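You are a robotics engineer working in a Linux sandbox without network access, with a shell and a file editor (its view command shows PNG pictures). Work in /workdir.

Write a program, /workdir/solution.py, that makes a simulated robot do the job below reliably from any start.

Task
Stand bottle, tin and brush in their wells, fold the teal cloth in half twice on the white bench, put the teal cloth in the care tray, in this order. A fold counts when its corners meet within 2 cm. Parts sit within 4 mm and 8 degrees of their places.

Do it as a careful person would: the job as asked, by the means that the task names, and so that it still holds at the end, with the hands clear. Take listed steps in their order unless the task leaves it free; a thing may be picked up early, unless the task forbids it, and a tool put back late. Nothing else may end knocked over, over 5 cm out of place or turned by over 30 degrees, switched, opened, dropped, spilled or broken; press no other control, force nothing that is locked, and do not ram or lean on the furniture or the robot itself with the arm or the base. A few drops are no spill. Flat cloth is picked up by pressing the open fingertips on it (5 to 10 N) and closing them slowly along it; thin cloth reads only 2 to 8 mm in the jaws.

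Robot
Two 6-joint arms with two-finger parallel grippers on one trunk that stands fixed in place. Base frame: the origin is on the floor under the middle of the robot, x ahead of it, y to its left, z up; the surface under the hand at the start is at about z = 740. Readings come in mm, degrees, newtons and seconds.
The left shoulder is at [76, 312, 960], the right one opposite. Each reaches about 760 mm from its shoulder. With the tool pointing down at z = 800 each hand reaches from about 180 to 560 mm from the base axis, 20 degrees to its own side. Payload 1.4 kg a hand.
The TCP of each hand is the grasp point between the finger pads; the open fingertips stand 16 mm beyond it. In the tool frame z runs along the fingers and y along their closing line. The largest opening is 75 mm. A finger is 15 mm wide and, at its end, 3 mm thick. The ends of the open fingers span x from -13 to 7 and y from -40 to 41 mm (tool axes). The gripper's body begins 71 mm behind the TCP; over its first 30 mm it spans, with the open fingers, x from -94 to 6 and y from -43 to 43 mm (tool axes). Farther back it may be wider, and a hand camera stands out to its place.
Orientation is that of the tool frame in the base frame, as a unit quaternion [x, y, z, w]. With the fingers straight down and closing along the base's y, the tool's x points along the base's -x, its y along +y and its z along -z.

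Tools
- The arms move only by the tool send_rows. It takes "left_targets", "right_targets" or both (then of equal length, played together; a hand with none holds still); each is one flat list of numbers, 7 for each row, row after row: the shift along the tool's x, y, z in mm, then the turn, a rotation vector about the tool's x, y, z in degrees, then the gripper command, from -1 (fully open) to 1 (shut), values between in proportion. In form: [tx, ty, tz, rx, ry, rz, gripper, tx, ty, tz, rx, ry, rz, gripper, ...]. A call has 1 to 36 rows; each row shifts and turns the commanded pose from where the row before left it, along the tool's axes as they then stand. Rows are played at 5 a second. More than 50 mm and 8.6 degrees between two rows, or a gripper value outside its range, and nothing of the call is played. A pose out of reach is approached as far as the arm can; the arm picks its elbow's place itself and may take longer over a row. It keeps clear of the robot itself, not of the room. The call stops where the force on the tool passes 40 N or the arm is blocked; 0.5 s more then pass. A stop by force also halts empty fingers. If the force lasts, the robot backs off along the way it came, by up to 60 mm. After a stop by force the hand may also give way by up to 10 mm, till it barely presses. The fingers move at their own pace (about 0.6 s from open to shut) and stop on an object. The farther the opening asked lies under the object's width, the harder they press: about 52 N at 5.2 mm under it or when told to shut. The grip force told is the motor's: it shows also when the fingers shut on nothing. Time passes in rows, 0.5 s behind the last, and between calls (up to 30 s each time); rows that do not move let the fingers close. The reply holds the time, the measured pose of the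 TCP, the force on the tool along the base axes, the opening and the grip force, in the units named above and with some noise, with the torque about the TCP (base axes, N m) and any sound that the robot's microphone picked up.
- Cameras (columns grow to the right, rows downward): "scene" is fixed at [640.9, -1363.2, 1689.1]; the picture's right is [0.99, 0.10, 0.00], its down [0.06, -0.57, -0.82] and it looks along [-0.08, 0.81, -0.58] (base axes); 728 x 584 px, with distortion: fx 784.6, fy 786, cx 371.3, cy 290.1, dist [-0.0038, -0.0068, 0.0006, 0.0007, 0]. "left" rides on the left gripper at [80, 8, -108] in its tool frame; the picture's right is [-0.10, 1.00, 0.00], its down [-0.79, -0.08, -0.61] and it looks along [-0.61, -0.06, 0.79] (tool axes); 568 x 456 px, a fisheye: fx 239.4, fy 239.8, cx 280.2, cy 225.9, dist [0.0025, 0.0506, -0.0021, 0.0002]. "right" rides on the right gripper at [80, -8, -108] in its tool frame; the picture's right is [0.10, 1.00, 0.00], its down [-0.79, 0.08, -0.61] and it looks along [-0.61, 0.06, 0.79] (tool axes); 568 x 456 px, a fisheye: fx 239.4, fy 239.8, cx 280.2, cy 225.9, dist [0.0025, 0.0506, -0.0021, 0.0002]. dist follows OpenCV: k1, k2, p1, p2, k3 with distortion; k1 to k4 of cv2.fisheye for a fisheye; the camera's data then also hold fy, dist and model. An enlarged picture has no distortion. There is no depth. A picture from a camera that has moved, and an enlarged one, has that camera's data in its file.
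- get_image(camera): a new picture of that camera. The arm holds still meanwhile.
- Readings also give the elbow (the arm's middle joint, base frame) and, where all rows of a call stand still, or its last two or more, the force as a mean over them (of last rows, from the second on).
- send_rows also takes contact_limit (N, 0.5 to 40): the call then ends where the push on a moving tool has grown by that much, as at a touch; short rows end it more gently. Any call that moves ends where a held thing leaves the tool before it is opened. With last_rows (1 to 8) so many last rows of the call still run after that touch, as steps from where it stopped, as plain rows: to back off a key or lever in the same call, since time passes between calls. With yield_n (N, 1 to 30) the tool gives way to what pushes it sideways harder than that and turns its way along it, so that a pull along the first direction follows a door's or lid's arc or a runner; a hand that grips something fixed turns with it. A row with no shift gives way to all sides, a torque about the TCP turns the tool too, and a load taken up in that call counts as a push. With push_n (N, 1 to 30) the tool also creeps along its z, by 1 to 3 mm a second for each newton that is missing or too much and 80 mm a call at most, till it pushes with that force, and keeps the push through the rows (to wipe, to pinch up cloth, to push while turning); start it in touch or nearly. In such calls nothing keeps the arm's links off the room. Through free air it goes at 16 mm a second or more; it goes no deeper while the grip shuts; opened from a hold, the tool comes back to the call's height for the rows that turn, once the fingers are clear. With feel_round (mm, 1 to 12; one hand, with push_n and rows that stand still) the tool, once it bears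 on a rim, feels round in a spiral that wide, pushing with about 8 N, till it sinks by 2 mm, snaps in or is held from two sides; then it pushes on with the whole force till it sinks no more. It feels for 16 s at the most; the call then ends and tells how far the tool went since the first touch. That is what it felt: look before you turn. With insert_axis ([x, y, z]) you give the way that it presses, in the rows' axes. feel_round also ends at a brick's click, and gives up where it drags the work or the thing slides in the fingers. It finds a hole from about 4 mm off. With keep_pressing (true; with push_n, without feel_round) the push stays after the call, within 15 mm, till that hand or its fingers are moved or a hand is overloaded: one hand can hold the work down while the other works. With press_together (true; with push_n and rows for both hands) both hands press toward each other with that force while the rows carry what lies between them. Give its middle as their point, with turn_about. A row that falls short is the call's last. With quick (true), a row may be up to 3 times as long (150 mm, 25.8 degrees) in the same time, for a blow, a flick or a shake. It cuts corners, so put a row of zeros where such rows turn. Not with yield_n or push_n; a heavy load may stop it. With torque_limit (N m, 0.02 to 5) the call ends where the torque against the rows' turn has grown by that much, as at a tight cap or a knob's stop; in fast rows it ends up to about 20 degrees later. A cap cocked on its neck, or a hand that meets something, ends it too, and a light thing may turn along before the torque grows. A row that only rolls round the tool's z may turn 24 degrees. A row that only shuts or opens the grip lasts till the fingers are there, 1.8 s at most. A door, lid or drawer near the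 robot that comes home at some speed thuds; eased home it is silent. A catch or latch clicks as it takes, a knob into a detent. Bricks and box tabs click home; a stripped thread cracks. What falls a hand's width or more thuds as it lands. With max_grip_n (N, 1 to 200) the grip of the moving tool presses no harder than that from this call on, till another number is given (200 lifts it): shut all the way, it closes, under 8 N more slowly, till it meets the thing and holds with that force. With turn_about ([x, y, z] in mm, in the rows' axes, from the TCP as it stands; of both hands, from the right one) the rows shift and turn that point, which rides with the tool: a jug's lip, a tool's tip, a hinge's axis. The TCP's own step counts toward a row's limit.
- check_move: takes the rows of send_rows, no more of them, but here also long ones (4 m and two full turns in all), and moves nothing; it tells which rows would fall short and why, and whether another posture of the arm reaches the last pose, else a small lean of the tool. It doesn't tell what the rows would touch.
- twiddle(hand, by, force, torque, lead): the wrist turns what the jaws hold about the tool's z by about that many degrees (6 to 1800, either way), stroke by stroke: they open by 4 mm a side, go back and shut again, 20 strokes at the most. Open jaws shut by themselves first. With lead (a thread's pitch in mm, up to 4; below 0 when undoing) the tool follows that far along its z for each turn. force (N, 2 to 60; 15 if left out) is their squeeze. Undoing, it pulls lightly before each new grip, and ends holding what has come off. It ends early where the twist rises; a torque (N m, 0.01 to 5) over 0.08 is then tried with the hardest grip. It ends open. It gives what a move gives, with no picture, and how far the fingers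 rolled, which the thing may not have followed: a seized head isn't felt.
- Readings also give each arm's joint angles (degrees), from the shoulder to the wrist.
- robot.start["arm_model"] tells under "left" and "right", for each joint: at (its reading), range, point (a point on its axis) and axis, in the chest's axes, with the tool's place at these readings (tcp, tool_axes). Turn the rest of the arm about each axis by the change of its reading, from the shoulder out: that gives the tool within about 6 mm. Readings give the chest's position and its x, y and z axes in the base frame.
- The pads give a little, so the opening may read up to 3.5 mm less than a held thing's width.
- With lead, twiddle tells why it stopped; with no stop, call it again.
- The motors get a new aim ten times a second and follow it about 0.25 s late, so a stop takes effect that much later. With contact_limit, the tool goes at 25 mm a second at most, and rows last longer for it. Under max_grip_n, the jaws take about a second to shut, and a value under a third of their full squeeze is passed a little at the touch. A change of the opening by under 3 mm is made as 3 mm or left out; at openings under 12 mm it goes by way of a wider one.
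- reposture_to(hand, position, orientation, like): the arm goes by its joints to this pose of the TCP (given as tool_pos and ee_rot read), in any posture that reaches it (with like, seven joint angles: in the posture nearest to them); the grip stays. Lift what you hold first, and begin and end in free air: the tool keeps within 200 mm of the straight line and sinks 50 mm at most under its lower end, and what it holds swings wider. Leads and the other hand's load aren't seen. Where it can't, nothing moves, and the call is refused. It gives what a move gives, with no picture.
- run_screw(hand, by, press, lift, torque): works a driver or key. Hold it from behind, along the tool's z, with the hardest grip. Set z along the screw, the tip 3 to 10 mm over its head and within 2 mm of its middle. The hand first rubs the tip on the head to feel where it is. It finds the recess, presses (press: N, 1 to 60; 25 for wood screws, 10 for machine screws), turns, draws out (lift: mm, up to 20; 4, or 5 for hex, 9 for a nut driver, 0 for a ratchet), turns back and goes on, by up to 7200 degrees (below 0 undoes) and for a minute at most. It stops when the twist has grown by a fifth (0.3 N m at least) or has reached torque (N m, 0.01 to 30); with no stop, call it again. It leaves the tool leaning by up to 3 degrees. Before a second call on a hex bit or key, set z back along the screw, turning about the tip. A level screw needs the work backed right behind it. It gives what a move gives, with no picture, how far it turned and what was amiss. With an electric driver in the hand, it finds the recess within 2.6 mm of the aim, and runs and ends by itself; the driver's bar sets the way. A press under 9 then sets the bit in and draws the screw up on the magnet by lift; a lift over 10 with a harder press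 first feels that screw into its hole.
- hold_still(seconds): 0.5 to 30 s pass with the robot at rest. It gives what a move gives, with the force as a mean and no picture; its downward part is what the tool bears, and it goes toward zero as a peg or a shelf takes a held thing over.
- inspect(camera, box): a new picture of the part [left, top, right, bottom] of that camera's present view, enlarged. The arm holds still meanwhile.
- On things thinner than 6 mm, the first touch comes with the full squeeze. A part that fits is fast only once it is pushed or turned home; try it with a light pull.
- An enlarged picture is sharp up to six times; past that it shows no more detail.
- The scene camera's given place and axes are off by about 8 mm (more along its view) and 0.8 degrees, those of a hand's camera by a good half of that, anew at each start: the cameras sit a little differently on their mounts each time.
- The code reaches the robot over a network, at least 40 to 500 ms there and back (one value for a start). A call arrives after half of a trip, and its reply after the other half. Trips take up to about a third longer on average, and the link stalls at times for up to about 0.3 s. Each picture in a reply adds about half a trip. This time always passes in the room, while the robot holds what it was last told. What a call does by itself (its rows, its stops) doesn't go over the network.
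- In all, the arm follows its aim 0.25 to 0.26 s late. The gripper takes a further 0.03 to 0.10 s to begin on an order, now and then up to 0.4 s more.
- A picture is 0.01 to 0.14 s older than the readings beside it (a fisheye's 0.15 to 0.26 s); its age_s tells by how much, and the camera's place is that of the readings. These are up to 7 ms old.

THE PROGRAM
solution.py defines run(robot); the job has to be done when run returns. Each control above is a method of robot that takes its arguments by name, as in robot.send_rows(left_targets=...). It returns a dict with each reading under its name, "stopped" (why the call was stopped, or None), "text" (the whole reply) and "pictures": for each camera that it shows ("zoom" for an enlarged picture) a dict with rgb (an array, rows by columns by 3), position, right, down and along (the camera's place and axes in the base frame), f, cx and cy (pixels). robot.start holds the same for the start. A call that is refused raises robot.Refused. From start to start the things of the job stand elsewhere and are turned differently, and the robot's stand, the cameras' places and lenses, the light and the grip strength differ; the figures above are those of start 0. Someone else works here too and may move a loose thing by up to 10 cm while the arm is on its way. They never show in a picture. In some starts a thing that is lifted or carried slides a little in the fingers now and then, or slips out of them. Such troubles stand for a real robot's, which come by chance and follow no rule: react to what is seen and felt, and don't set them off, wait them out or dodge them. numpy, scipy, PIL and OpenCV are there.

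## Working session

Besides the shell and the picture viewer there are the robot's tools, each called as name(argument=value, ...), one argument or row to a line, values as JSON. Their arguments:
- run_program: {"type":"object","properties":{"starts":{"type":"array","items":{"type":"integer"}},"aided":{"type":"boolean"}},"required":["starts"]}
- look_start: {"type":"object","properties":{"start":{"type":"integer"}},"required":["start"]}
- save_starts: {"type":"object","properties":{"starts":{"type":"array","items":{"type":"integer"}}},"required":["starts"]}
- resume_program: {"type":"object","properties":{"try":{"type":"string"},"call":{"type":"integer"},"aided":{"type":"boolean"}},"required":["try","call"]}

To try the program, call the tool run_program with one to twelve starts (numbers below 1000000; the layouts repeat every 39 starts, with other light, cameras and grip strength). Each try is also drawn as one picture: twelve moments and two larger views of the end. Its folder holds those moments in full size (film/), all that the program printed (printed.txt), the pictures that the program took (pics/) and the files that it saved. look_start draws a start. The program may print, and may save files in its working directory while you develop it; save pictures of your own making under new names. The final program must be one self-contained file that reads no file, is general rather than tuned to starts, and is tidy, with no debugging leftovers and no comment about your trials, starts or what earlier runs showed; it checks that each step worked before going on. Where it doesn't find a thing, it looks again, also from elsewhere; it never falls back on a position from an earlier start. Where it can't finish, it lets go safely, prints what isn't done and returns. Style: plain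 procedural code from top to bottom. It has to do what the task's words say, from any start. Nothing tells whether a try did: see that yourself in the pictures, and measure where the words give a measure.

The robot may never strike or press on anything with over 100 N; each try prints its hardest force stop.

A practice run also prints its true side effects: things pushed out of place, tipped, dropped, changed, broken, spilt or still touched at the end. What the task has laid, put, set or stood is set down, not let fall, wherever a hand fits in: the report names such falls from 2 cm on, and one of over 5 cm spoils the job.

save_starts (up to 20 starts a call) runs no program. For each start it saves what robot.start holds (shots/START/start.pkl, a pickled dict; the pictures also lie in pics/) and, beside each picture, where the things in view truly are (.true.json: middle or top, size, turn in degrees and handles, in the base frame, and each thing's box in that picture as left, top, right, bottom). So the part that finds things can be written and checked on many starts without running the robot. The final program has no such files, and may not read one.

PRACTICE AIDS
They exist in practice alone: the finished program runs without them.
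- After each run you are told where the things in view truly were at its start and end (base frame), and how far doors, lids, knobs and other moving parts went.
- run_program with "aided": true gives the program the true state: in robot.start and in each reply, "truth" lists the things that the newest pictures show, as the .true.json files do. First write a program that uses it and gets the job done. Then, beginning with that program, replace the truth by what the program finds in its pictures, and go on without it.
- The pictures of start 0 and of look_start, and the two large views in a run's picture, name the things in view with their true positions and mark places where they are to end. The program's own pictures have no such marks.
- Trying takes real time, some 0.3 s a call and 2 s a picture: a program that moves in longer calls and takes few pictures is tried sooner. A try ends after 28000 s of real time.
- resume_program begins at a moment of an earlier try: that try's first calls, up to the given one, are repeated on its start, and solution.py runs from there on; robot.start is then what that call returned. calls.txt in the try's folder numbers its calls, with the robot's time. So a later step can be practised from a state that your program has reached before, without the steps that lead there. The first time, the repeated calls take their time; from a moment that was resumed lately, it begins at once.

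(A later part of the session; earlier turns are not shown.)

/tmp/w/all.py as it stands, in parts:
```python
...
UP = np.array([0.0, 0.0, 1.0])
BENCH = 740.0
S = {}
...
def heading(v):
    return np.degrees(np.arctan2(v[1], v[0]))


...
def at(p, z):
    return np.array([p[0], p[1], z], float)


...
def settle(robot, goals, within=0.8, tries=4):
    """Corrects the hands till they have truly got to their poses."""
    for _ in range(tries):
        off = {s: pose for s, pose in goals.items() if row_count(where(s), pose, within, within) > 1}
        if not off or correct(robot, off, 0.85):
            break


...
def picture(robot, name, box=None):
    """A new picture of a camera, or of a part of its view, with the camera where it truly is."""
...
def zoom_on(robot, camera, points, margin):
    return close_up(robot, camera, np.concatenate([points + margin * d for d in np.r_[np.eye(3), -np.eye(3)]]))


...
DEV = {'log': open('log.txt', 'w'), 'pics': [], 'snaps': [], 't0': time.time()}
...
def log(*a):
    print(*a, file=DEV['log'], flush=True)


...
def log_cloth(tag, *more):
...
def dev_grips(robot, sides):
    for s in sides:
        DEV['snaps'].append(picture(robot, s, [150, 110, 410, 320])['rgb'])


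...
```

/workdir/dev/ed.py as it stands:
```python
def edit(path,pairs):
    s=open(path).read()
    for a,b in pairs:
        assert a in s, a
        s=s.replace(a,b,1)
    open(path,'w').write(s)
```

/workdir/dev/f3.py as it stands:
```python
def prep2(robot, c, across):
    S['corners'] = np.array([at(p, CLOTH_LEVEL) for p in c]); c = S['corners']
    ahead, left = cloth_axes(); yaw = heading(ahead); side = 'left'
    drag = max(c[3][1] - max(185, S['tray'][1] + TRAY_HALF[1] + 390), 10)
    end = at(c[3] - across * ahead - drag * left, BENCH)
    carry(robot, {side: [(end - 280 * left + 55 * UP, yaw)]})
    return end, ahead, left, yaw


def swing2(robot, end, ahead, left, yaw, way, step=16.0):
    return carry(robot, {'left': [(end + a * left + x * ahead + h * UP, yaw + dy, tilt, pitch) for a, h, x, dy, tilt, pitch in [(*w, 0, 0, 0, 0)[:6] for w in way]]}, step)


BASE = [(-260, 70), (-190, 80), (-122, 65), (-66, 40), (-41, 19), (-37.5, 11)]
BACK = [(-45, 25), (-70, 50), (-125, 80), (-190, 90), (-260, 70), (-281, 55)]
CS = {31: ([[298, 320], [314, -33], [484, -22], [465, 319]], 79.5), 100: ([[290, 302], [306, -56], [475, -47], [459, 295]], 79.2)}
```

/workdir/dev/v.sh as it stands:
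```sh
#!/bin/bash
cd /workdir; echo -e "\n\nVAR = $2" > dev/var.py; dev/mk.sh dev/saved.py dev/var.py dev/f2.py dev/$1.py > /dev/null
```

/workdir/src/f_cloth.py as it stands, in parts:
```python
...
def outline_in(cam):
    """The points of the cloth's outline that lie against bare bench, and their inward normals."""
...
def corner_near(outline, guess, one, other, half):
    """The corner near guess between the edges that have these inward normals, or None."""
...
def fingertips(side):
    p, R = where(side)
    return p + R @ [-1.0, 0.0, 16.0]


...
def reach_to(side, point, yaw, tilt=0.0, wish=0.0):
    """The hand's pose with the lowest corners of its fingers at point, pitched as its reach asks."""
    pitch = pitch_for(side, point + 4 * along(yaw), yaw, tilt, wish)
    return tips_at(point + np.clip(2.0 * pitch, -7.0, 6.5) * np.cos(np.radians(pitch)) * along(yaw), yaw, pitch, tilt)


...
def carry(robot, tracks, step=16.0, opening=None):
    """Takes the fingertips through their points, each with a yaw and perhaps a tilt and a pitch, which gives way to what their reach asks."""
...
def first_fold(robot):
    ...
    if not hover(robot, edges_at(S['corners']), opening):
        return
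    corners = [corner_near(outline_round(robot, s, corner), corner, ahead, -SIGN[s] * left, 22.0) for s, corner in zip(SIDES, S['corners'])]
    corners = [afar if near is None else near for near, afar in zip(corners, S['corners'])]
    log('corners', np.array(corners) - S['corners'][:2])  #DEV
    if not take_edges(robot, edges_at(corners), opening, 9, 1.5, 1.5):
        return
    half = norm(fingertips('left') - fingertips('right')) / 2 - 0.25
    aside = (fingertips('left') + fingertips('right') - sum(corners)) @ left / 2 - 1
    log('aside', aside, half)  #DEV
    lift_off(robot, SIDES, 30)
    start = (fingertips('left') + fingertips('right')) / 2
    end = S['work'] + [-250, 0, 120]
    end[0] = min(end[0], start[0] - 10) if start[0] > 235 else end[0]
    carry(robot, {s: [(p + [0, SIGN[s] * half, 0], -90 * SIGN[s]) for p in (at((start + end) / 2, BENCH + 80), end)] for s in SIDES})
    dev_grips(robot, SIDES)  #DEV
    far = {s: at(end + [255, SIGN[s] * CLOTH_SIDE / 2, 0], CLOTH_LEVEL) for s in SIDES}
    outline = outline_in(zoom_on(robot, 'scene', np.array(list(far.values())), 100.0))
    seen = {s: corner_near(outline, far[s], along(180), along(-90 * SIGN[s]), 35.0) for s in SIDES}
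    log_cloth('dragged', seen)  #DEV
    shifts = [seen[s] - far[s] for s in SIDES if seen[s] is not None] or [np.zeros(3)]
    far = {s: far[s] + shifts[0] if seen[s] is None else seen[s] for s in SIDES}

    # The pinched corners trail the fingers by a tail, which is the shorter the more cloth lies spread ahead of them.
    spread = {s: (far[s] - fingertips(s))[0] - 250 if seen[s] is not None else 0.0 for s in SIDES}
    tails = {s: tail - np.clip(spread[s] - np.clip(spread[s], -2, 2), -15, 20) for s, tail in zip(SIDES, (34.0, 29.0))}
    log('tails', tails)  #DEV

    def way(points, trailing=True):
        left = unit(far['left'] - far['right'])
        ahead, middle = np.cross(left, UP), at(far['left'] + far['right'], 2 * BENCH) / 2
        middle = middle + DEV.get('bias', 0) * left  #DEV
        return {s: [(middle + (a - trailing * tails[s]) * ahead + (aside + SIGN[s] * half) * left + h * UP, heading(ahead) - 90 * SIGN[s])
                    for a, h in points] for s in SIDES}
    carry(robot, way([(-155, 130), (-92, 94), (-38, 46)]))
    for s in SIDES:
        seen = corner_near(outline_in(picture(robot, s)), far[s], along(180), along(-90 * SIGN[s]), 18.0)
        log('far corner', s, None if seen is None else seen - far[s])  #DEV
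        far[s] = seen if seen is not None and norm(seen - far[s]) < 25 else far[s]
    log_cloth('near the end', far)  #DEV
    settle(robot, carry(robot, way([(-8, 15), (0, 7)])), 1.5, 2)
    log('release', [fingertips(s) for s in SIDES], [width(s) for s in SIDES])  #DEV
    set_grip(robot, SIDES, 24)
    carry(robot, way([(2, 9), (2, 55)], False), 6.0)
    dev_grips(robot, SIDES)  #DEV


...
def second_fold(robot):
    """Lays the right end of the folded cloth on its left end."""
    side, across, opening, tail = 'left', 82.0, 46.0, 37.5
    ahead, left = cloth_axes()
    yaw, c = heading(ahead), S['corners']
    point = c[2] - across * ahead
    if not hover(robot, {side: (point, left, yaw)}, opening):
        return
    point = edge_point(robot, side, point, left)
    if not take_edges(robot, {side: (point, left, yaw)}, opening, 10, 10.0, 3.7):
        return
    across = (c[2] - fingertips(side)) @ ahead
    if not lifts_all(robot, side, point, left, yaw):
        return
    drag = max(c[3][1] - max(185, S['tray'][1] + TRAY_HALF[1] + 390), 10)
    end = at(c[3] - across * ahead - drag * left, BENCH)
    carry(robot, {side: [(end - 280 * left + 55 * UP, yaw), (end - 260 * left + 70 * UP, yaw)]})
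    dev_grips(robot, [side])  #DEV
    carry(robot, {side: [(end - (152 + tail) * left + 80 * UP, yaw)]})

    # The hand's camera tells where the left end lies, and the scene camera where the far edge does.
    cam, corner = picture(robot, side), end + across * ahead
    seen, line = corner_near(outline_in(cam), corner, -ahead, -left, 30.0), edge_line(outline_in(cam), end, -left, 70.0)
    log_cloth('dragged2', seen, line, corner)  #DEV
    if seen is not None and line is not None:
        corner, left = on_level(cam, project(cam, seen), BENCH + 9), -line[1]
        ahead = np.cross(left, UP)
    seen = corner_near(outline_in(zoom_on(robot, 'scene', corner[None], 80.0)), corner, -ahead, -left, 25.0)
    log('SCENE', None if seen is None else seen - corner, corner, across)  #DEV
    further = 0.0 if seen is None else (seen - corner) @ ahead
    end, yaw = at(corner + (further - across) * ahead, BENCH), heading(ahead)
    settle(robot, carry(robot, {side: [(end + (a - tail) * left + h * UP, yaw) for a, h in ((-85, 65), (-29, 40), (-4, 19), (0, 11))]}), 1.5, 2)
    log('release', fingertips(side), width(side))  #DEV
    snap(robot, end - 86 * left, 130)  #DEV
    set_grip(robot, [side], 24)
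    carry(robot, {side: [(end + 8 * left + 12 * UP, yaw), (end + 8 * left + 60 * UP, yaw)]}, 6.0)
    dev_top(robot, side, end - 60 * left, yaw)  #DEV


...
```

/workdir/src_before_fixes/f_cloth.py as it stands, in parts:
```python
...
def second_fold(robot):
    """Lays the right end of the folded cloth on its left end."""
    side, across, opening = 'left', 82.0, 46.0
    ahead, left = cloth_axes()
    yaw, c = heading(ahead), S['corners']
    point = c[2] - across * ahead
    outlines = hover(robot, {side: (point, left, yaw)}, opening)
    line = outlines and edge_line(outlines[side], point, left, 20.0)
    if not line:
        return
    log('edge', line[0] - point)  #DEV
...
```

```bash
cd /workdir && python3 - <<'E'
import sys
sys.path.insert(0,'dev')
from ed import edit
edit('src/f_cloth.py',[
("sum(corners)) @ left / 2 - 1\n","sum(corners)) @ left / 2 - 4\n"),
("tail - np.clip(spread[s] - np.clip(spread[s], -2, 2), -15, 20)","tail - np.clip(spread[s] - 3, 0, 20)"),
("way([(-8, 15), (0, 7)])","way([(-8, 16), (0, 8.5)])"),
("way([(2, 9), (2, 55)], False)","way([(2, 10), (2, 55)], False)"),
("""    carry(robot, {side: [(end - 280 * left + 55 * UP, yaw), (end - 260 * left + 70 * UP, yaw)]})
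    dev_grips(robot, [side])  #DEV
    carry(robot, {side: [(end - (152 + tail) * left + 80 * UP, yaw)]})

    # The hand's camera tells where the left end lies, and the scene camera where the far edge does.
    cam, corner = picture(robot, side), end + across * ahead
""","""    carry(robot, {side: [(end - 280 * left + 55 * UP, yaw)]})

    # The scene camera tells where the far edge has been drawn to, and the hand's camera where the left end lies.
    corner = end + across * ahead
    afar = corner_near(outline_in(zoom_on(robot, 'scene', corner[None], 80.0)), corner, -ahead, -left, 25.0)
    DEV['snaps'].append(S['scene_view']['rgb'][:2, :2] if 0 else zoom_on(robot, 'scene', corner[None], 80.0)['rgb'])  #DEV
    log_cloth('dragged2 afar', afar, corner)  #DEV
    carry(robot, {side: [(end - 260 * left + 70 * UP, yaw), (end - 190 * left + 80 * UP, yaw)]})
    cam = picture(robot, side)
"""),
("""    seen = corner_near(outline_in(zoom_on(robot, 'scene', corner[None], 80.0)), corner, -ahead, -left, 25.0)
    log('SCENE', None if seen is None else seen - corner, corner, across)  #DEV
    further = 0.0 if seen is None else (seen - corner) @ ahead
    end, yaw = at(corner + (further - across) * ahead, BENCH), heading(ahead)
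    settle(robot, carry(robot, {side: [(end + (a - tail) * left + h * UP, yaw) for a, h in ((-85, 65), (-29, 40), (-4, 19), (0, 11))]}), 1.5, 2)
""","""    log('SCENE', None if afar is None else afar - corner, corner, across)  #DEV
    further = -4.0 if afar is None else (afar - corner) @ ahead
    end, yaw = at(corner + (further - across) * ahead, BENCH), heading(ahead)

    # A quick, steep landing keeps the loose corners spread; it is aimed short and low by what the arm trails.
    def way(points):
        return {side: [(end + x * ahead + y * left + h * UP, yaw) for x, y, h in points]}
    carry(robot, way([(0, -122, 68), (-2, -61, 47), (-3, -42, 16), (-3, -39.5, 5)]), 20.0)
    log('landed', fingertips(side) - end)  #DEV
    settle(robot, {side: reach_to(side, end - 37.5 * left + 12 * UP, yaw)}, 1.5, 2)
"""),
("""    carry(robot, {side: [(end + 8 * left + 12 * UP, yaw), (end + 8 * left + 60 * UP, yaw)]}, 6.0)
""","""    carry(robot, way([(0, -22, 14), (0, -7, 15), (0, 8, 17), (0, 8, 60)]), 6.0)
"""),
("side, across, opening, tail = 'left', 82.0, 46.0, 37.5","side, across, opening = 'left', 82.0, 46.0"),
])
E
grep -n "def reach_to" -A5 src/f_cloth.py; cat dev/a45.py | head -40
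```

```text
141:def reach_to(side, point, yaw, tilt=0.0, wish=0.0):
142-    """The hand's pose with the lowest corners of its fingers at point, pitched as its reach asks."""
143-    pitch = pitch_for(side, point + 4 * along(yaw), yaw, tilt, wish)
144-    return tips_at(point + np.clip(2.0 * pitch, -7.0, 6.5) * np.cos(np.radians(pitch)) * along(yaw), yaw, pitch, tilt)
145-
146-
import glob,re,sys,ast,numpy as np
np.set_printoptions(suppress=True,precision=1,linewidth=200)
f=lambda s,k:np.array(re.search(' '+k+r'\[([^\]]*)\]',s).group(1).split(),float)
arrs=lambda s:[np.array(a.split(','),float) for a in re.findall(r'array\(\[([^\]]*)\]',s)]
def true(l): return np.array(ast.literal_eval(l.split('TRUE')[1].split('top')[0].strip()),float)
R=[]
for d in sorted(sum([glob.glob(f'/workdir/runs/{r}_start*') for r in sys.argv[1:]],[])):
    L=open(d+'/log.txt').read().replace('np.float64','').split('\n')
    i=next((k for k,l in enumerate(L) if l.startswith('dragged2')),None)
    if i is None: continue
    j=next(k for k in range(i,len(L)) if L[k].startswith('measured'))
    m=[k for k in range(i) if L[k].startswith('measured')][-1]
    pk=[k for k in range(m,i) if L[k].startswith('pressed')]; pin=[k for k in range(i) if L[k].startswith('PINCH')][-1]
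    pl=float(re.findall(r'[-\d.]+',L[pin])[2])
    if not 3.7<pl<7.5: continue
    t0,e=true(L[m+1]),true(L[j+1]); cs=np.array(ast.literal_eval(re.search(r'\[\[.*\]\]',L[m]).group(0)),float)+.5
    lf=(t0[3]-t0[2])/np.linalg.norm(t0[3]-t0[2]); ah=np.array([lf[1],-lf[0],0])
    p0=f([l for l in L[pk[-1]-4:pk[-1]] if ' l n' in l][-1],'p'); p1=f([l for l in L[pin-4:pin] if ' l n' in l][-1],'p')
    r=next(k for k in range(i,len(L)) if L[k].startswith('release')); rel=np.array(re.search(r'\[([^\]]*)\]',L[r]).group(1).split(),float)
    a0=(t0[2]-p0)@ah; a1=(e[3]-rel)@ah
    out=[(e[2]-e[3])@ah,(e[1]-e[3])@ah-(t0[1]-t0[2])@ah,(e[2]-e[3])@lf,(e[1]-e[3])@lf,a0,(p1-p0)@ah,a1,a0-a1,(cs[2]-t0[2,:2])@ah[:2],(e[3]-rel)@lf,(t0[1]-t0[2])@lf,len(pk),p0[2]-756,np.degrees(np.arctan2(ah[1],ah[0]))]
    R.append(out); print(d.split('/')[-1].replace('start',''),np.array(out))
R=np.array(R); print(R.mean(0),R.std(0))
for o in range(4): print(np.round([np.corrcoef(R[:,o],R[:,k])[0,1] for k in range(R.shape[1])],2).tolist())
```

```bash
cd /workdir && python3 - <<'E'
import sys
sys.path.insert(0,'dev')
from ed import edit
edit('src/f_cloth.py',[
("""    carry(robot, way([(0, -122, 68), (-2, -61, 47), (-3, -42, 16), (-3, -39.5, 5)]), 20.0)
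    log('landed', fingertips(side) - end)  #DEV
    settle(robot, {side: reach_to(side, end - 37.5 * left + 12 * UP, yaw)}, 1.5, 2)
""","""    p, R = carry(robot, way([(0, -122, 68), (-2, -61, 47), (-3, -42, 16), (-3, -39.5, 5)]), 20.0)[side]
    log('landed', fingertips(side) - end)  #DEV
    settle(robot, {side: (p + 3 * ahead + 2 * left + 7 * UP, R)}, 1.5, 2)
"""),
("S['scene_view']['rgb'][:2, :2] if 0 else zoom_on","zoom_on"),
])
E
dev/v.sh m28 "[0]"; wc -l solution.py; sed -n 1,30p dev/a23.py
```

```text
2428 solution.py
import sys,glob,re,ast,numpy as np
for d in sorted(glob.glob(f'/workdir/runs/{sys.argv[1]}_start*'),key=lambda d:(int(d.split('start')[1])%39,int(d.split('start')[1]))):
    L=open(d+'/log.txt').read().replace('np.float64','').split('\n')
    out=[d.split('_')[-1]]
    for i,l in enumerate(L):
        if l.startswith('PINCH'): out.append('P'+re.sub(r'[\[\] ]','',l[5:].split(')] [')[0])+')')
        if l.startswith(('INTRAY','STOW')): out.append(l.replace('STOW pitch','p').split('[')[0][:5] if l[0]=='S' else l)
        if l.startswith(('LIFT','STILL','RUFFLES')): out.append(l[0]+l.split(' ',1)[1].replace(' ','/'))
        if l.startswith('tails'): out.append('T'+'/'.join('%.0f'%float(x) for x in re.findall(r'[\d.]+',l)))
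        if l.startswith('PAR'): out.append('\n     '+l)
        if l.startswith(('measured','end')) and i+1<len(L) and 'TRUE' in L[i+1]:
            c=np.array(ast.literal_eval(L[i+1].split('TRUE')[1].split('top')[0].strip()))
            D=np.linalg.norm(c[:,None]-c[None],axis=2)
            if D[0,3]>200: continue
            if D[0,1]>200: out.append(f"F1 c0-c3{(c[0]-c[3]).tolist()} c1-c2{(c[1]-c[2]).tolist()}".replace(', ',','))
            else: out.append(f"{'END' if l.startswith('end') else 'F2'} {(c[:3,:2]-c[3,:2]).tolist()} max {D.max():.0f}".replace(', ',','))
        if 'stopped' in l or 'TEXT' in l: out.append('!'+l.split('stopped')[-1][:60] if 'stopped' in l else '!'+l[12:90])
    print(' '.join(out))
```

run_program(
  starts=[9,48,87,22,61,100,31,70,109,35,74,113],
  aided=true,
)

```text
start 9: the program ran to its end; ended at 250 s after 154 calls; force stops 0; side effects: none; picture: runs/056_start9/film.png
truly, at the start (base frame, mm): polish bottle middle [583.0, 402.0, 797.0], turned 16.0 degrees; wax tin middle [348.0, 379.0, 756.0], turned -12.0 degrees; upholstery brush middle [430.0, 552.0, 758.0], turned 23.0 degrees; teal cloth middle [472.0, 139.0, 741.0], its own corners [[297.0, 318.0, 741.0], [297.0, -25.0, 741.0], [638.0, -33.0, 741.0], [639.0, 311.0, 741.0]], 100% lying open; white bench top [595.0, 135.0, 740.0], turned -90.0 degrees; care tray top [411.0, -175.0, 744.0], turned -90.0 degrees; care tray middle [445.0, -175.0, 752.0], turned -90.0 degrees
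truly, at the end (base frame, mm): polish bottle middle [583.0, 402.0, 797.0], turned 16.0 degrees; wax tin middle [348.0, 379.0, 756.0], turned -12.0 degrees; upholstery brush middle [430.0, 552.0, 758.0], turned 23.0 degrees; teal cloth middle [404.0, -179.0, 750.0], its own corners [[491.0, -102.0, 746.0], [484.0, -100.0, 748.0], [487.0, -105.0, 757.0], [485.0, -99.0, 745.0]], 26% lying open; white bench top [595.0, 135.0, 740.0], turned -90.0 degrees; care tray top [411.0, -175.0, 744.0], turned -90.0 degrees; care tray middle [445.0, -175.0, 752.0], turned -90.0 degrees
done 3

start 48: the program ran to its end; ended at 203 s after 155 calls; force stops 0; side effects: none; picture: runs/056_start48/film.png
truly, at the start (base frame, mm): polish bottle middle [583.0, 402.0, 797.0], turned 16.0 degrees; wax tin middle [348.0, 379.0, 756.0], turned -12.0 degrees; upholstery brush middle [430.0, 552.0, 758.0], turned 23.0 degrees; teal cloth middle [472.0, 139.0, 741.0], its own corners [[297.0, 318.0, 741.0], [297.0, -25.0, 741.0], [638.0, -33.0, 741.0], [639.0, 311.0, 741.0]], 100% lying open; white bench top [595.0, 135.0, 740.0], turned -90.0 degrees; care tray top [411.0, -175.0, 744.0], turned -90.0 degrees; care tray middle [445.0, -175.0, 752.0], turned -90.0 degrees
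truly, at the end (base frame, mm): polish bottle middle [583.0, 402.0, 797.0], turned 16.0 degrees; wax tin middle [348.0, 379.0, 756.0], turned -12.0 degrees; upholstery brush middle [430.0, 552.0, 758.0], turned 23.0 degrees; teal cloth middle [410.0, -177.0, 750.0], its own corners [[493.0, -94.0, 746.0], [489.0, -93.0, 748.0], [490.0, -102.0, 753.0], [484.0, -92.0, 745.0]], 26% lying open; white bench top [595.0, 135.0, 740.0], turned -90.0 degrees; care tray top [411.0, -175.0, 744.0], turned -90.0 degrees; care tray middle [445.0, -175.0, 752.0], turned -90.0 degrees
done 3

start 87: the program ran to its end; ended at 240 s after 147 calls; force stops 0; side effects: none; picture: runs/056_start87/film.png
truly, at the start (base frame, mm): polish bottle middle [583.0, 402.0, 797.0], turned 16.0 degrees; wax tin middle [348.0, 379.0, 756.0], turned -12.0 degrees; upholstery brush middle [430.0, 552.0, 758.0], turned 23.0 degrees; teal cloth middle [472.0, 139.0, 741.0], its own corners [[297.0, 318.0, 741.0], [297.0, -25.0, 741.0], [638.0, -33.0, 741.0], [639.0, 311.0, 741.0]], 100% lying open; white bench top [595.0, 135.0, 740.0], turned -90.0 degrees; care tray top [411.0, -175.0, 744.0], turned -90.0 degrees; care tray middle [445.0, -175.0, 752.0], turned -90.0 degrees
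truly, at the end (base frame, mm): polish bottle middle [583.0, 402.0, 797.0], turned 16.0 degrees; wax tin middle [348.0, 379.0, 756.0], turned -12.0 degrees; upholstery brush middle [430.0, 552.0, 758.0], turned 23.0 degrees; teal cloth middle [402.0, -181.0, 750.0], its own corners [[486.0, -100.0, 746.0], [479.0, -98.0, 747.0], [483.0, -105.0, 758.0], [478.0, -98.0, 745.0]], 26% lying open; white bench top [595.0, 135.0, 740.0], turned -90.0 degrees; care tray top [411.0, -175.0, 744.0], turned -90.0 degrees; care tray middle [445.0, -175.0, 752.0], turned -90.0 degrees
done 3

start 22: the program ran to its end; ended at 279 s after 161 calls; force stops 0; side effects: none; picture: runs/056_start22/film.png
truly, at the start (base frame, mm): polish bottle middle [565.0, 404.0, 797.0], turned 11.0 degrees; wax tin middle [473.0, 426.0, 756.0], turned -64.0 degrees; upholstery brush middle [325.0, 354.0, 758.0], turned -99.0 degrees; teal cloth middle [490.0, 110.0, 741.0], its own corners [[335.0, 307.0, 741.0], [298.0, -35.0, 741.0], [636.0, -79.0, 741.0], [674.0, 262.0, 741.0]], 100% lying open; white bench top [545.0, 85.0, 740.0], turned -90.0 degrees; care tray top [361.0, -225.0, 744.0], turned -90.0 degrees; care tray middle [395.0, -225.0, 752.0], turned -90.0 degrees
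truly, at the end (base frame, mm): polish bottle middle [565.0, 404.0, 797.0], turned 11.0 degrees; wax tin middle [473.0, 426.0, 756.0], turned -64.0 degrees; upholstery brush middle [314.0, 369.0, 755.0], turned -123.0 degrees; teal cloth middle [352.0, -223.0, 750.0], its own corners [[445.0, -144.0, 747.0], [414.0, -133.0, 747.0], [413.0, -137.0, 754.0], [438.0, -142.0, 745.0]], 28% lying open; white bench top [545.0, 85.0, 740.0], turned -90.0 degrees; care tray top [361.0, -225.0, 744.0], turned -90.0 degrees
done 3

start 61: the program ran to its end; ended at 235 s after 135 calls; force stops 0; side effects: none; picture: runs/056_start61/film.png
truly, at the start (base frame, mm): polish bottle middle [565.0, 404.0, 797.0], turned 11.0 degrees; wax tin middle [473.0, 426.0, 756.0], turned -64.0 degrees; upholstery brush middle [325.0, 354.0, 758.0], turned -99.0 degrees; teal cloth middle [490.0, 110.0, 741.0], its own corners [[335.0, 307.0, 741.0], [298.0, -35.0, 741.0], [636.0, -79.0, 741.0], [674.0, 262.0, 741.0]], 100% lying open; white bench top [545.0, 85.0, 740.0], turned -90.0 degrees; care tray top [361.0, -225.0, 744.0], turned -90.0 degrees; care tray middle [395.0, -225.0, 752.0], turned -90.0 degrees
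truly, at the end (base frame, mm): polish bottle middle [565.0, 404.0, 797.0], turned 11.0 degrees; wax tin middle [473.0, 426.0, 756.0], turned -64.0 degrees; upholstery brush middle [325.0, 354.0, 758.0], turned -99.0 degrees; teal cloth middle [356.0, -228.0, 750.0], its own corners [[442.0, -150.0, 746.0], [437.0, -147.0, 747.0], [437.0, -155.0, 760.0], [436.0, -148.0, 745.0]], 27% lying open; white bench top [545.0, 85.0, 740.0], turned -90.0 degrees; care tray top [361.0, -225.0, 744.0], turned -90.0 degrees; care tray middle [395.0, -225.0, 752.0], turned -90.0 degrees
done 3

start 100: the program ran to its end; ended at 201 s after 135 calls; force stops 0; side effects: none; picture: runs/056_start100/film.png
truly, at the start (base frame, mm): polish bottle middle [565.0, 404.0, 797.0], turned 11.0 degrees; wax tin middle [473.0, 426.0, 756.0], turned -64.0 degrees; upholstery brush middle [325.0, 354.0, 758.0], turned -99.0 degrees; teal cloth middle [490.0, 110.0, 741.0], its own corners [[335.0, 307.0, 741.0], [298.0, -35.0, 741.0], [636.0, -79.0, 741.0], [674.0, 262.0, 741.0]], 100% lying open; white bench top [545.0, 85.0, 740.0], turned -90.0 degrees; care tray top [361.0, -225.0, 744.0], turned -90.0 degrees; care tray middle [395.0, -225.0, 752.0], turned -90.0 degrees
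truly, at the end (base frame, mm): polish bottle middle [565.0, 404.0, 797.0], turned 11.0 degrees; wax tin middle [473.0, 426.0, 756.0], turned -64.0 degrees; upholstery brush middle [325.0, 354.0, 758.0], turned -99.0 degrees; teal cloth middle [354.0, -235.0, 750.0], its own corners [[435.0, -152.0, 746.0], [432.0, -151.0, 747.0], [434.0, -158.0, 750.0], [427.0, -150.0, 745.0]], 26% lying open; white bench top [545.0, 85.0, 740.0], turned -90.0 degrees; care tray top [361.0, -225.0, 744.0], turned -90.0 degrees; care tray middle [395.0, -225.0, 752.0], turned -90.0 degrees
done 3

start 31: the program ran to its end; ended at 256 s after 152 calls; force stops 0; side effects: none; picture: runs/056_start31/film.png
truly, at the start (base frame, mm): polish bottle middle [504.0, 446.0, 797.0], turned -155.0 degrees; wax tin middle [378.0, 519.0, 756.0], turned 102.0 degrees; upholstery brush middle [320.0, 422.0, 758.0], turned -87.0 degrees; teal cloth middle [465.0, 178.0, 741.0], its own corners [[260.0, 322.0, 741.0], [323.0, -16.0, 741.0], [660.0, 40.0, 741.0], [597.0, 378.0, 741.0]], 100% lying open; white bench top [545.0, 135.0, 740.0], turned -90.0 degrees; care tray top [361.0, -175.0, 744.0], turned -90.0 degrees; care tray middle [395.0, -175.0, 752.0], turned -90.0 degrees
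truly, at the end (base frame, mm): polish bottle middle [504.0, 446.0, 797.0], turned -155.0 degrees; wax tin middle [378.0, 519.0, 756.0], turned 102.0 degrees; upholstery brush middle [320.0, 422.0, 758.0], turned -87.0 degrees; teal cloth middle [360.0, -180.0, 750.0], its own corners [[442.0, -101.0, 746.0], [436.0, -97.0, 747.0], [439.0, -103.0, 754.0], [436.0, -98.0, 745.0]], 26% lying open; white bench top [545.0, 135.0, 740.0], turned -90.0 degrees; care tray top [361.0, -175.0, 744.0], turned -90.0 degrees; care tray middle [395.0, -175.0, 752.0], turned -90.0 degrees
done 3

start 70: the program ran to its end; ended at 191 s after 135 calls; force stops 0; side effects: none; picture: runs/056_start70/film.png
truly, at the start (base frame, mm): polish bottle middle [504.0, 446.0, 797.0], turned -155.0 degrees; wax tin middle [379.0, 519.0, 756.0], turned 102.0 degrees; upholstery brush middle [320.0, 422.0, 758.0], turned -87.0 degrees; teal cloth middle [465.0, 178.0, 741.0], its own corners [[260.0, 321.0, 741.0], [323.0, -16.0, 741.0], [660.0, 40.0, 741.0], [597.0, 377.0, 741.0]], 100% lying open; white bench top [545.0, 135.0, 740.0], turned -90.0 degrees; care tray top [361.0, -175.0, 744.0], turned -90.0 degrees; care tray middle [395.0, -175.0, 752.0], turned -90.0 degrees
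truly, at the end (base frame, mm): polish bottle middle [504.0, 446.0, 797.0], turned -155.0 degrees; wax tin middle [379.0, 519.0, 756.0], turned 102.0 degrees; upholstery brush middle [320.0, 422.0, 758.0], turned -87.0 degrees; teal cloth middle [353.0, -182.0, 749.0], its own corners [[436.0, -101.0, 746.0], [434.0, -99.0, 747.0], [436.0, -106.0, 755.0], [429.0, -100.0, 745.0]], 26% lying open; white bench top [545.0, 135.0, 740.0], turned -90.0 degrees; care tray top [361.0, -175.0, 744.0], turned -90.0 degrees; care tray middle [395.0, -175.0, 752.0], turned -90.0 degrees
done 3

start 109: the program ran to its end; ended at 231 s after 144 calls; force stops 0; side effects: none; picture: runs/056_start109/film.png
truly, at the start (base frame, mm): polish bottle middle [504.0, 446.0, 797.0], turned -155.0 degrees; wax tin middle [379.0, 519.0, 756.0], turned 102.0 degrees; upholstery brush middle [320.0, 422.0, 758.0], turned -87.0 degrees; teal cloth middle [465.0, 178.0, 741.0], its own corners [[260.0, 321.0, 741.0], [323.0, -16.0, 741.0], [660.0, 40.0, 741.0], [597.0, 377.0, 741.0]], 100% lying open; white bench top [545.0, 135.0, 740.0], turned -90.0 degrees; care tray top [361.0, -175.0, 744.0], turned -90.0 degrees; care tray middle [395.0, -175.0, 752.0], turned -90.0 degrees
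truly, at the end (base frame, mm): polish bottle middle [504.0, 446.0, 797.0], turned -155.0 degrees; wax tin middle [379.0, 519.0, 756.0], turned 102.0 degrees; upholstery brush middle [320.0, 422.0, 758.0], turned -87.0 degrees; teal cloth middle [348.0, -179.0, 750.0], its own corners [[433.0, -98.0, 746.0], [424.0, -95.0, 747.0], [427.0, -101.0, 755.0], [427.0, -96.0, 745.0]], 26% lying open; white bench top [545.0, 135.0, 740.0], turned -90.0 degrees; care tray top [361.0, -175.0, 744.0], turned -90.0 degrees; care tray middle [395.0, -175.0, 752.0], turned -90.0 degrees
done 3

start 35: the program ran to its end; ended at 181 s after 148 calls; force stops 0; side effects: none; picture: runs/056_start35/film.png
truly, at the start (base frame, mm): polish bottle middle [411.0, 470.0, 797.0], turned -111.0 degrees; wax tin middle [302.0, 489.0, 756.0], turned 40.0 degrees; upholstery brush middle [300.0, 381.0, 758.0], turned 31.0 degrees; teal cloth middle [395.0, 98.0, 741.0], its own corners [[220.0, 277.0, 741.0], [220.0, -66.0, 741.0], [561.0, -74.0, 741.0], [562.0, 270.0, 741.0]], 100% lying open; white bench top [495.0, 85.0, 740.0], turned -90.0 degrees; care tray top [311.0, -225.0, 744.0], turned -90.0 degrees; care tray middle [345.0, -225.0, 752.0], turned -90.0 degrees
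truly, at the end (base frame, mm): polish bottle middle [411.0, 470.0, 797.0], turned -111.0 degrees; wax tin middle [302.0, 489.0, 756.0], turned 40.0 degrees; upholstery brush middle [300.0, 381.0, 758.0], turned 31.0 degrees; teal cloth middle [304.0, -235.0, 750.0], its own corners [[382.0, -151.0, 746.0], [381.0, -149.0, 747.0], [383.0, -157.0, 757.0], [375.0, -149.0, 745.0]], 26% lying open; white bench top [495.0, 85.0, 740.0], turned -90.0 degrees; care tray top [311.0, -225.0, 744.0], turned -90.0 degrees; care tray middle [345.0, -225.0, 752.0], turned -90.0 degrees
done 3

start 74: the program ran to its end; ended at 179 s after 145 calls; force stops 0; side effects: none; picture: runs/056_start74/film.png
truly, at the start (base frame, mm): polish bottle middle [411.0, 470.0, 797.0], turned -111.0 degrees; wax tin middle [302.0, 489.0, 756.0], turned 40.0 degrees; upholstery brush middle [300.0, 381.0, 758.0], turned 31.0 degrees; teal cloth middle [395.0, 98.0, 741.0], its own corners [[220.0, 277.0, 741.0], [220.0, -66.0, 741.0], [561.0, -74.0, 741.0], [562.0, 270.0, 741.0]], 100% lying open; white bench top [495.0, 85.0, 740.0], turned -90.0 degrees; care tray top [311.0, -225.0, 744.0], turned -90.0 degrees; care tray middle [345.0, -225.0, 752.0], turned -90.0 degrees
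truly, at the end (base frame, mm): polish bottle middle [411.0, 470.0, 797.0], turned -111.0 degrees; wax tin middle [302.0, 489.0, 756.0], turned 40.0 degrees; upholstery brush middle [300.0, 381.0, 758.0], turned 31.0 degrees; teal cloth middle [303.0, -227.0, 750.0], its own corners [[386.0, -147.0, 746.0], [382.0, -144.0, 746.0], [382.0, -150.0, 758.0], [381.0, -145.0, 745.0]], 27% lying open; white bench top [495.0, 85.0, 740.0], turned -90.0 degrees; care tray top [311.0, -225.0, 744.0], turned -90.0 degrees; care tray middle [345.0, -225.0, 752.0], turned -90.0 degrees
done 3

start 113: the program ran to its end; ended at 202 s after 147 calls; force stops 0; side effects: none; picture: runs/056_start113/film.png
truly, at the start (base frame, mm): polish bottle middle [411.0, 470.0, 797.0], turned -111.0 degrees; wax tin middle [302.0, 489.0, 756.0], turned 40.0 degrees; upholstery brush middle [300.0, 381.0, 758.0], turned 31.0 degrees; teal cloth middle [395.0, 98.0, 741.0], its own corners [[220.0, 277.0, 741.0], [220.0, -66.0, 741.0], [561.0, -74.0, 741.0], [562.0, 270.0, 741.0]], 100% lying open; white bench top [495.0, 85.0, 740.0], turned -90.0 degrees; care tray top [311.0, -225.0, 744.0], turned -90.0 degrees; care tray middle [345.0, -225.0, 752.0], turned -90.0 degrees
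truly, at the end (base frame, mm): polish bottle middle [411.0, 470.0, 797.0], turned -111.0 degrees; wax tin middle [302.0, 489.0, 756.0], turned 40.0 degrees; upholstery brush middle [300.0, 381.0, 758.0], turned 31.0 degrees; teal cloth middle [309.0, -231.0, 749.0], its own corners [[391.0, -149.0, 746.0], [393.0, -153.0, 747.0], [393.0, -159.0, 757.0], [384.0, -147.0, 745.0]], 27% lying open; white bench top [495.0, 85.0, 740.0], turned -90.0 degrees; care tray top [311.0, -225.0, 744.0], turned -90.0 degrees; care tray middle [345.0, -225.0, 752.0], turned -90.0 degrees
done 3
```

```bash
cd /workdir && python3 dev/a23.py 056 | tr -d '\n' | sed 's/start/\nstart/g'; echo; grep -h -E "^(SCENE|landed)" runs/056_start*/log.txt | cut -c1-120
```

```text
start9      PAR 0 S602/0/0 P(2.2,53.7,2.2),(2.9,5.3,2.0) T34/29 F1 c0-c3[0,-5,14] c1-c2[-12,4,16] S360/0/0 P(4.4,54.1,4.3) L92/4.4 F2 [[7,-4],[-2,1],[2,-6]] max 16 R1007 F2 [[7,-4],[-2,1],[3,-6]] max 15 R0 p 0 0 S108/0/0 P(3.6,54.2,3.6) END [[6,-3],[-1,-1],[2,-6]] max 14 INTRAY [-95.6 -98.2] [ 82.  114.1] -6
start48      PAR 0 S525/0/0 P(2.5,13.5,1.8),(2.7,10.2,1.9) T34/29 F1 c0-c3[7,-5,10] c1-c2[-7,3,14] S161/0/0 P(5.0,53.9,4.9) L85/4.7 F2 [[10,-4],[6,0],[7,-9]] max 14 R1132 F2 [[10,-4],[6,0],[8,-9]] max 14 R0 p 0 0 S119/0/0 P(4.2,14.6,3.1) END [[9,-2],[5,-1],[6,-10]] max 14 INTRAY [-89.  -90.3] [82.7 89.8] -2
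start87      PAR 0 S592/0/0 P(2.7,8.4,1.9),(2.7,10.9,1.9) T34/29 F1 c0-c3[4,-4,11] c1-c2[-9,4,15] S213/0/0 P(6.0,22.7,4.6) L87/4.5 F2 [[7,-3],[-12,-1],[3,-10]] max 27 R0 p 0 0 S166/0/0 P(3.3,53.6,3.2) END [[8,-2],[1,0],[5,-7]] max 16 INTRAY [-96.4 -96.1] [78.  89.8] -3
start22      PAR 0 S498/0/0 P(0.0,46.2,0.0),(2.7,13.6,2.0) P(2.7,6.5,1.9) T34/29 F1 c0-c3[5,-4,7] c1-c2[-2,6,14] S372/0/0 P(4.8,60.0,5.0) L68/4.6 F2 [[8,-4],[-27,13],[-29,10]] max 40 R45 p 0 0 S44/0/0 P(3.4,59.4,3.5) END [[7,-2],[-24,9],[-25,5]] max 33 INTRAY [-108.7  -82.6] [83.6 89.6] 2
start61      PAR 0 S603/0/0 P(2.9,8.3,2.0),(2.9,8.1,2.0) T34/29 F1 c0-c3[3,-5,12] c1-c2[-10,4,15] S430/0/0 P(4.3,61.1,4.5) L98/4.4 F2 [[7,-2],[-12,0],[1,-9]] max 27 R0 p 0 0 S162/0/0 P(3.4,60.2,3.5) END [[6,-2],[1,1],[1,-7]] max 17 INTRAY [-92.6 -95.7] [83.1 91.3] -5
start100      PAR 0 S599/0/0 P(2.6,14.5,1.9),(2.6,11.1,1.9) T34/29 F1 c0-c3[5,-4,10] c1-c2[-9,5,15] S209/0/0 P(4.4,60.7,4.6) L90/4.6 F2 [[8,-3],[4,1],[7,-6]] max 11 R0 p 0 0 S206/0/0 P(3.7,18.7,2.8) END [[8,-2],[5,-1],[7,-8]] max 12 INTRAY [-95.2 -99.2] [80.8 86.4] -6
start31      PAR 0 S546/0/0 P(2.9,9.1,2.0),(2.9,10.9,2.1) T34/29 F1 c0-c3[0,-4,15] c1-c2[-9,6,16] S234/0/0 P(4.7,53.8,4.6) L99/4.6 F2 [[7,-3],[-1,7],[4,-1]] max 14 R1513 F2 [[7,-3],[0,7],[4,-1]] max 14 R1212 F2 [[7,-3],[0,7],[4,-1]] max 14 p 0 0 S121/0/0 P(3.6,32.8,3.0) END [[6,-3],[0,1],[3,-5]] max 11 INTRAY [-92.6 -96.7] [81.7 80. ] -5
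start70      PAR 0 S495/0/0 P(2.8,6.4,1.9),(2.8,8.9,2.0) T34/29 F1 c0-c3[-1,-5,15] c1-c2[-6,5,14] S213/0/0 P(4.8,53.6,4.7) L91/4.8 F2 [[7,-2],[2,4],[7,-4]] max 16 R0 p 0 0 S207/0/0 P(3.6,39.1,3.1) END [[7,-1],[5,1],[7,-6]] max 14 INTRAY [-94.7 -99. ] [78.7 96.9] -5
start109      PAR 0 S532/0/0 P(2.2,53.7,2.2),(2.6,7.1,1.8) T34/29 F1 c0-c3[1,-4,14] c1-c2[-8,5,14] S210/0/0 P(4.6,53.8,4.5) L87/4.3 F2 [[7,-1],[-13,2],[1,-9]] max 28 R1241 F2 [[6,-1],[-14,2],[1,-9]] max 29 R0 p 0 0 S147/0/0 P(4.3,16.9,3.2) END [[6,-2],[-3,1],[0,-5]] max 11 INTRAY [-101.6  -94.9] [75.6 90.9] -4
start35      PAR 0 S610/0/0 P(2.7,11.5,1.9),(2.7,7.0,1.9) T34/29 F1 c0-c3[3,-7,13] c1-c2[-7,3,14] S401/0/0 P(4.5,52.8,4.4) L94/4.4 F2 [[8,-4],[2,3],[8,-8]] max 23 R0 p 0 0 S183/0/0 P(3.6,53.4,3.5) END [[7,-2],[6,0],[8,-8]] max 16 INTRAY [-99.4 -97.2] [81.8 81.6] -2
start74      PAR 0 S625/0/0 P(2.7,10.6,1.9),(3.1,6.5,2.2) T34/29 F1 c0-c3[-2,-6,15] c1-c2[-10,4,14] S276/0/0 P(4.3,53.1,4.2) L99/4.2 F2 [[6,-4],[-1,4],[2,-5]] max 19 R0 p 0 0 S107/0/0 P(4.3,18.8,3.2) END [[5,-2],[1,1],[1,-5]] max 14 INTRAY [-94.9 -95.9] [ 81.8 108.9] -5
start113      PAR 0 S587/0/0 P(2.6,11.6,1.9),(2.9,10.9,2.1) T34/27 F1 c0-c3[2,-5,14] c1-c2[-8,3,17] S357/0/0 P(6.0,25.7,4.7) L91/4.6 F2 [[7,-3],[7,-4],[9,-11]] max 20 R0 p 0 0 S181/0/0 P(3.9,53.2,3.8) END [[7,-2],[9,-6],[9,-12]] max 19 INTRAY [-91.4 -97.1] [ 85.  102.6] -1
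SCENE None [465.1 281.1 749. ] 79.604728243203
landed [  5.8 -36.9  13.9]
SCENE [-8.5  0.8 -7.5] [470.5 311.7 749. ] 79.66222602019155
landed [  4.2 -37.8  14.6]
SCENE None [471.3 291.  749. ] 79.28768203974369
landed [  6.8 -39.   11.9]
SCENE [-30.   -0.5  -7.5] [471.8 273.1 749. ] 78.98571722382364
landed [  2.5 -34.7  12.4]
SCENE [-6.9 -0.5 -7.5] [470.6 312.9 749. ] 80.20659420245933
landed [  6.4 -38.   15.5]
SCENE [-8.5 -0.9 -7.5] [471.9 288.5 749. ] 69.27944055775973
landed [  7.4 -37.1  16.9]
SCENE None [470.2 312.7 749. ] 80.30331456345259
landed [  6.7 -36.1  15.5]
SCENE [-7.5  2.9 -7.5] [461.3 283.3 749. ] 71.5008776715042
landed [  8.3 -38.7  15.8]
SCENE None [467.3 328.4 749. ] 79.65057835526295
landed [  6.4 -37.7  15.1]
SCENE None [469.2 287.  749. ] 72.15534343258857
landed [  4.8 -38.6  15.3]
SCENE [-5.6  2.9 -7.5] [467.5 321.3 749. ] 79.22063088440343
landed [  6.6 -36.3  12.9]
SCENE None [467.7 321.1 749. ] 79.08934695116706
landed [  5.3 -37.1  11.8]
```

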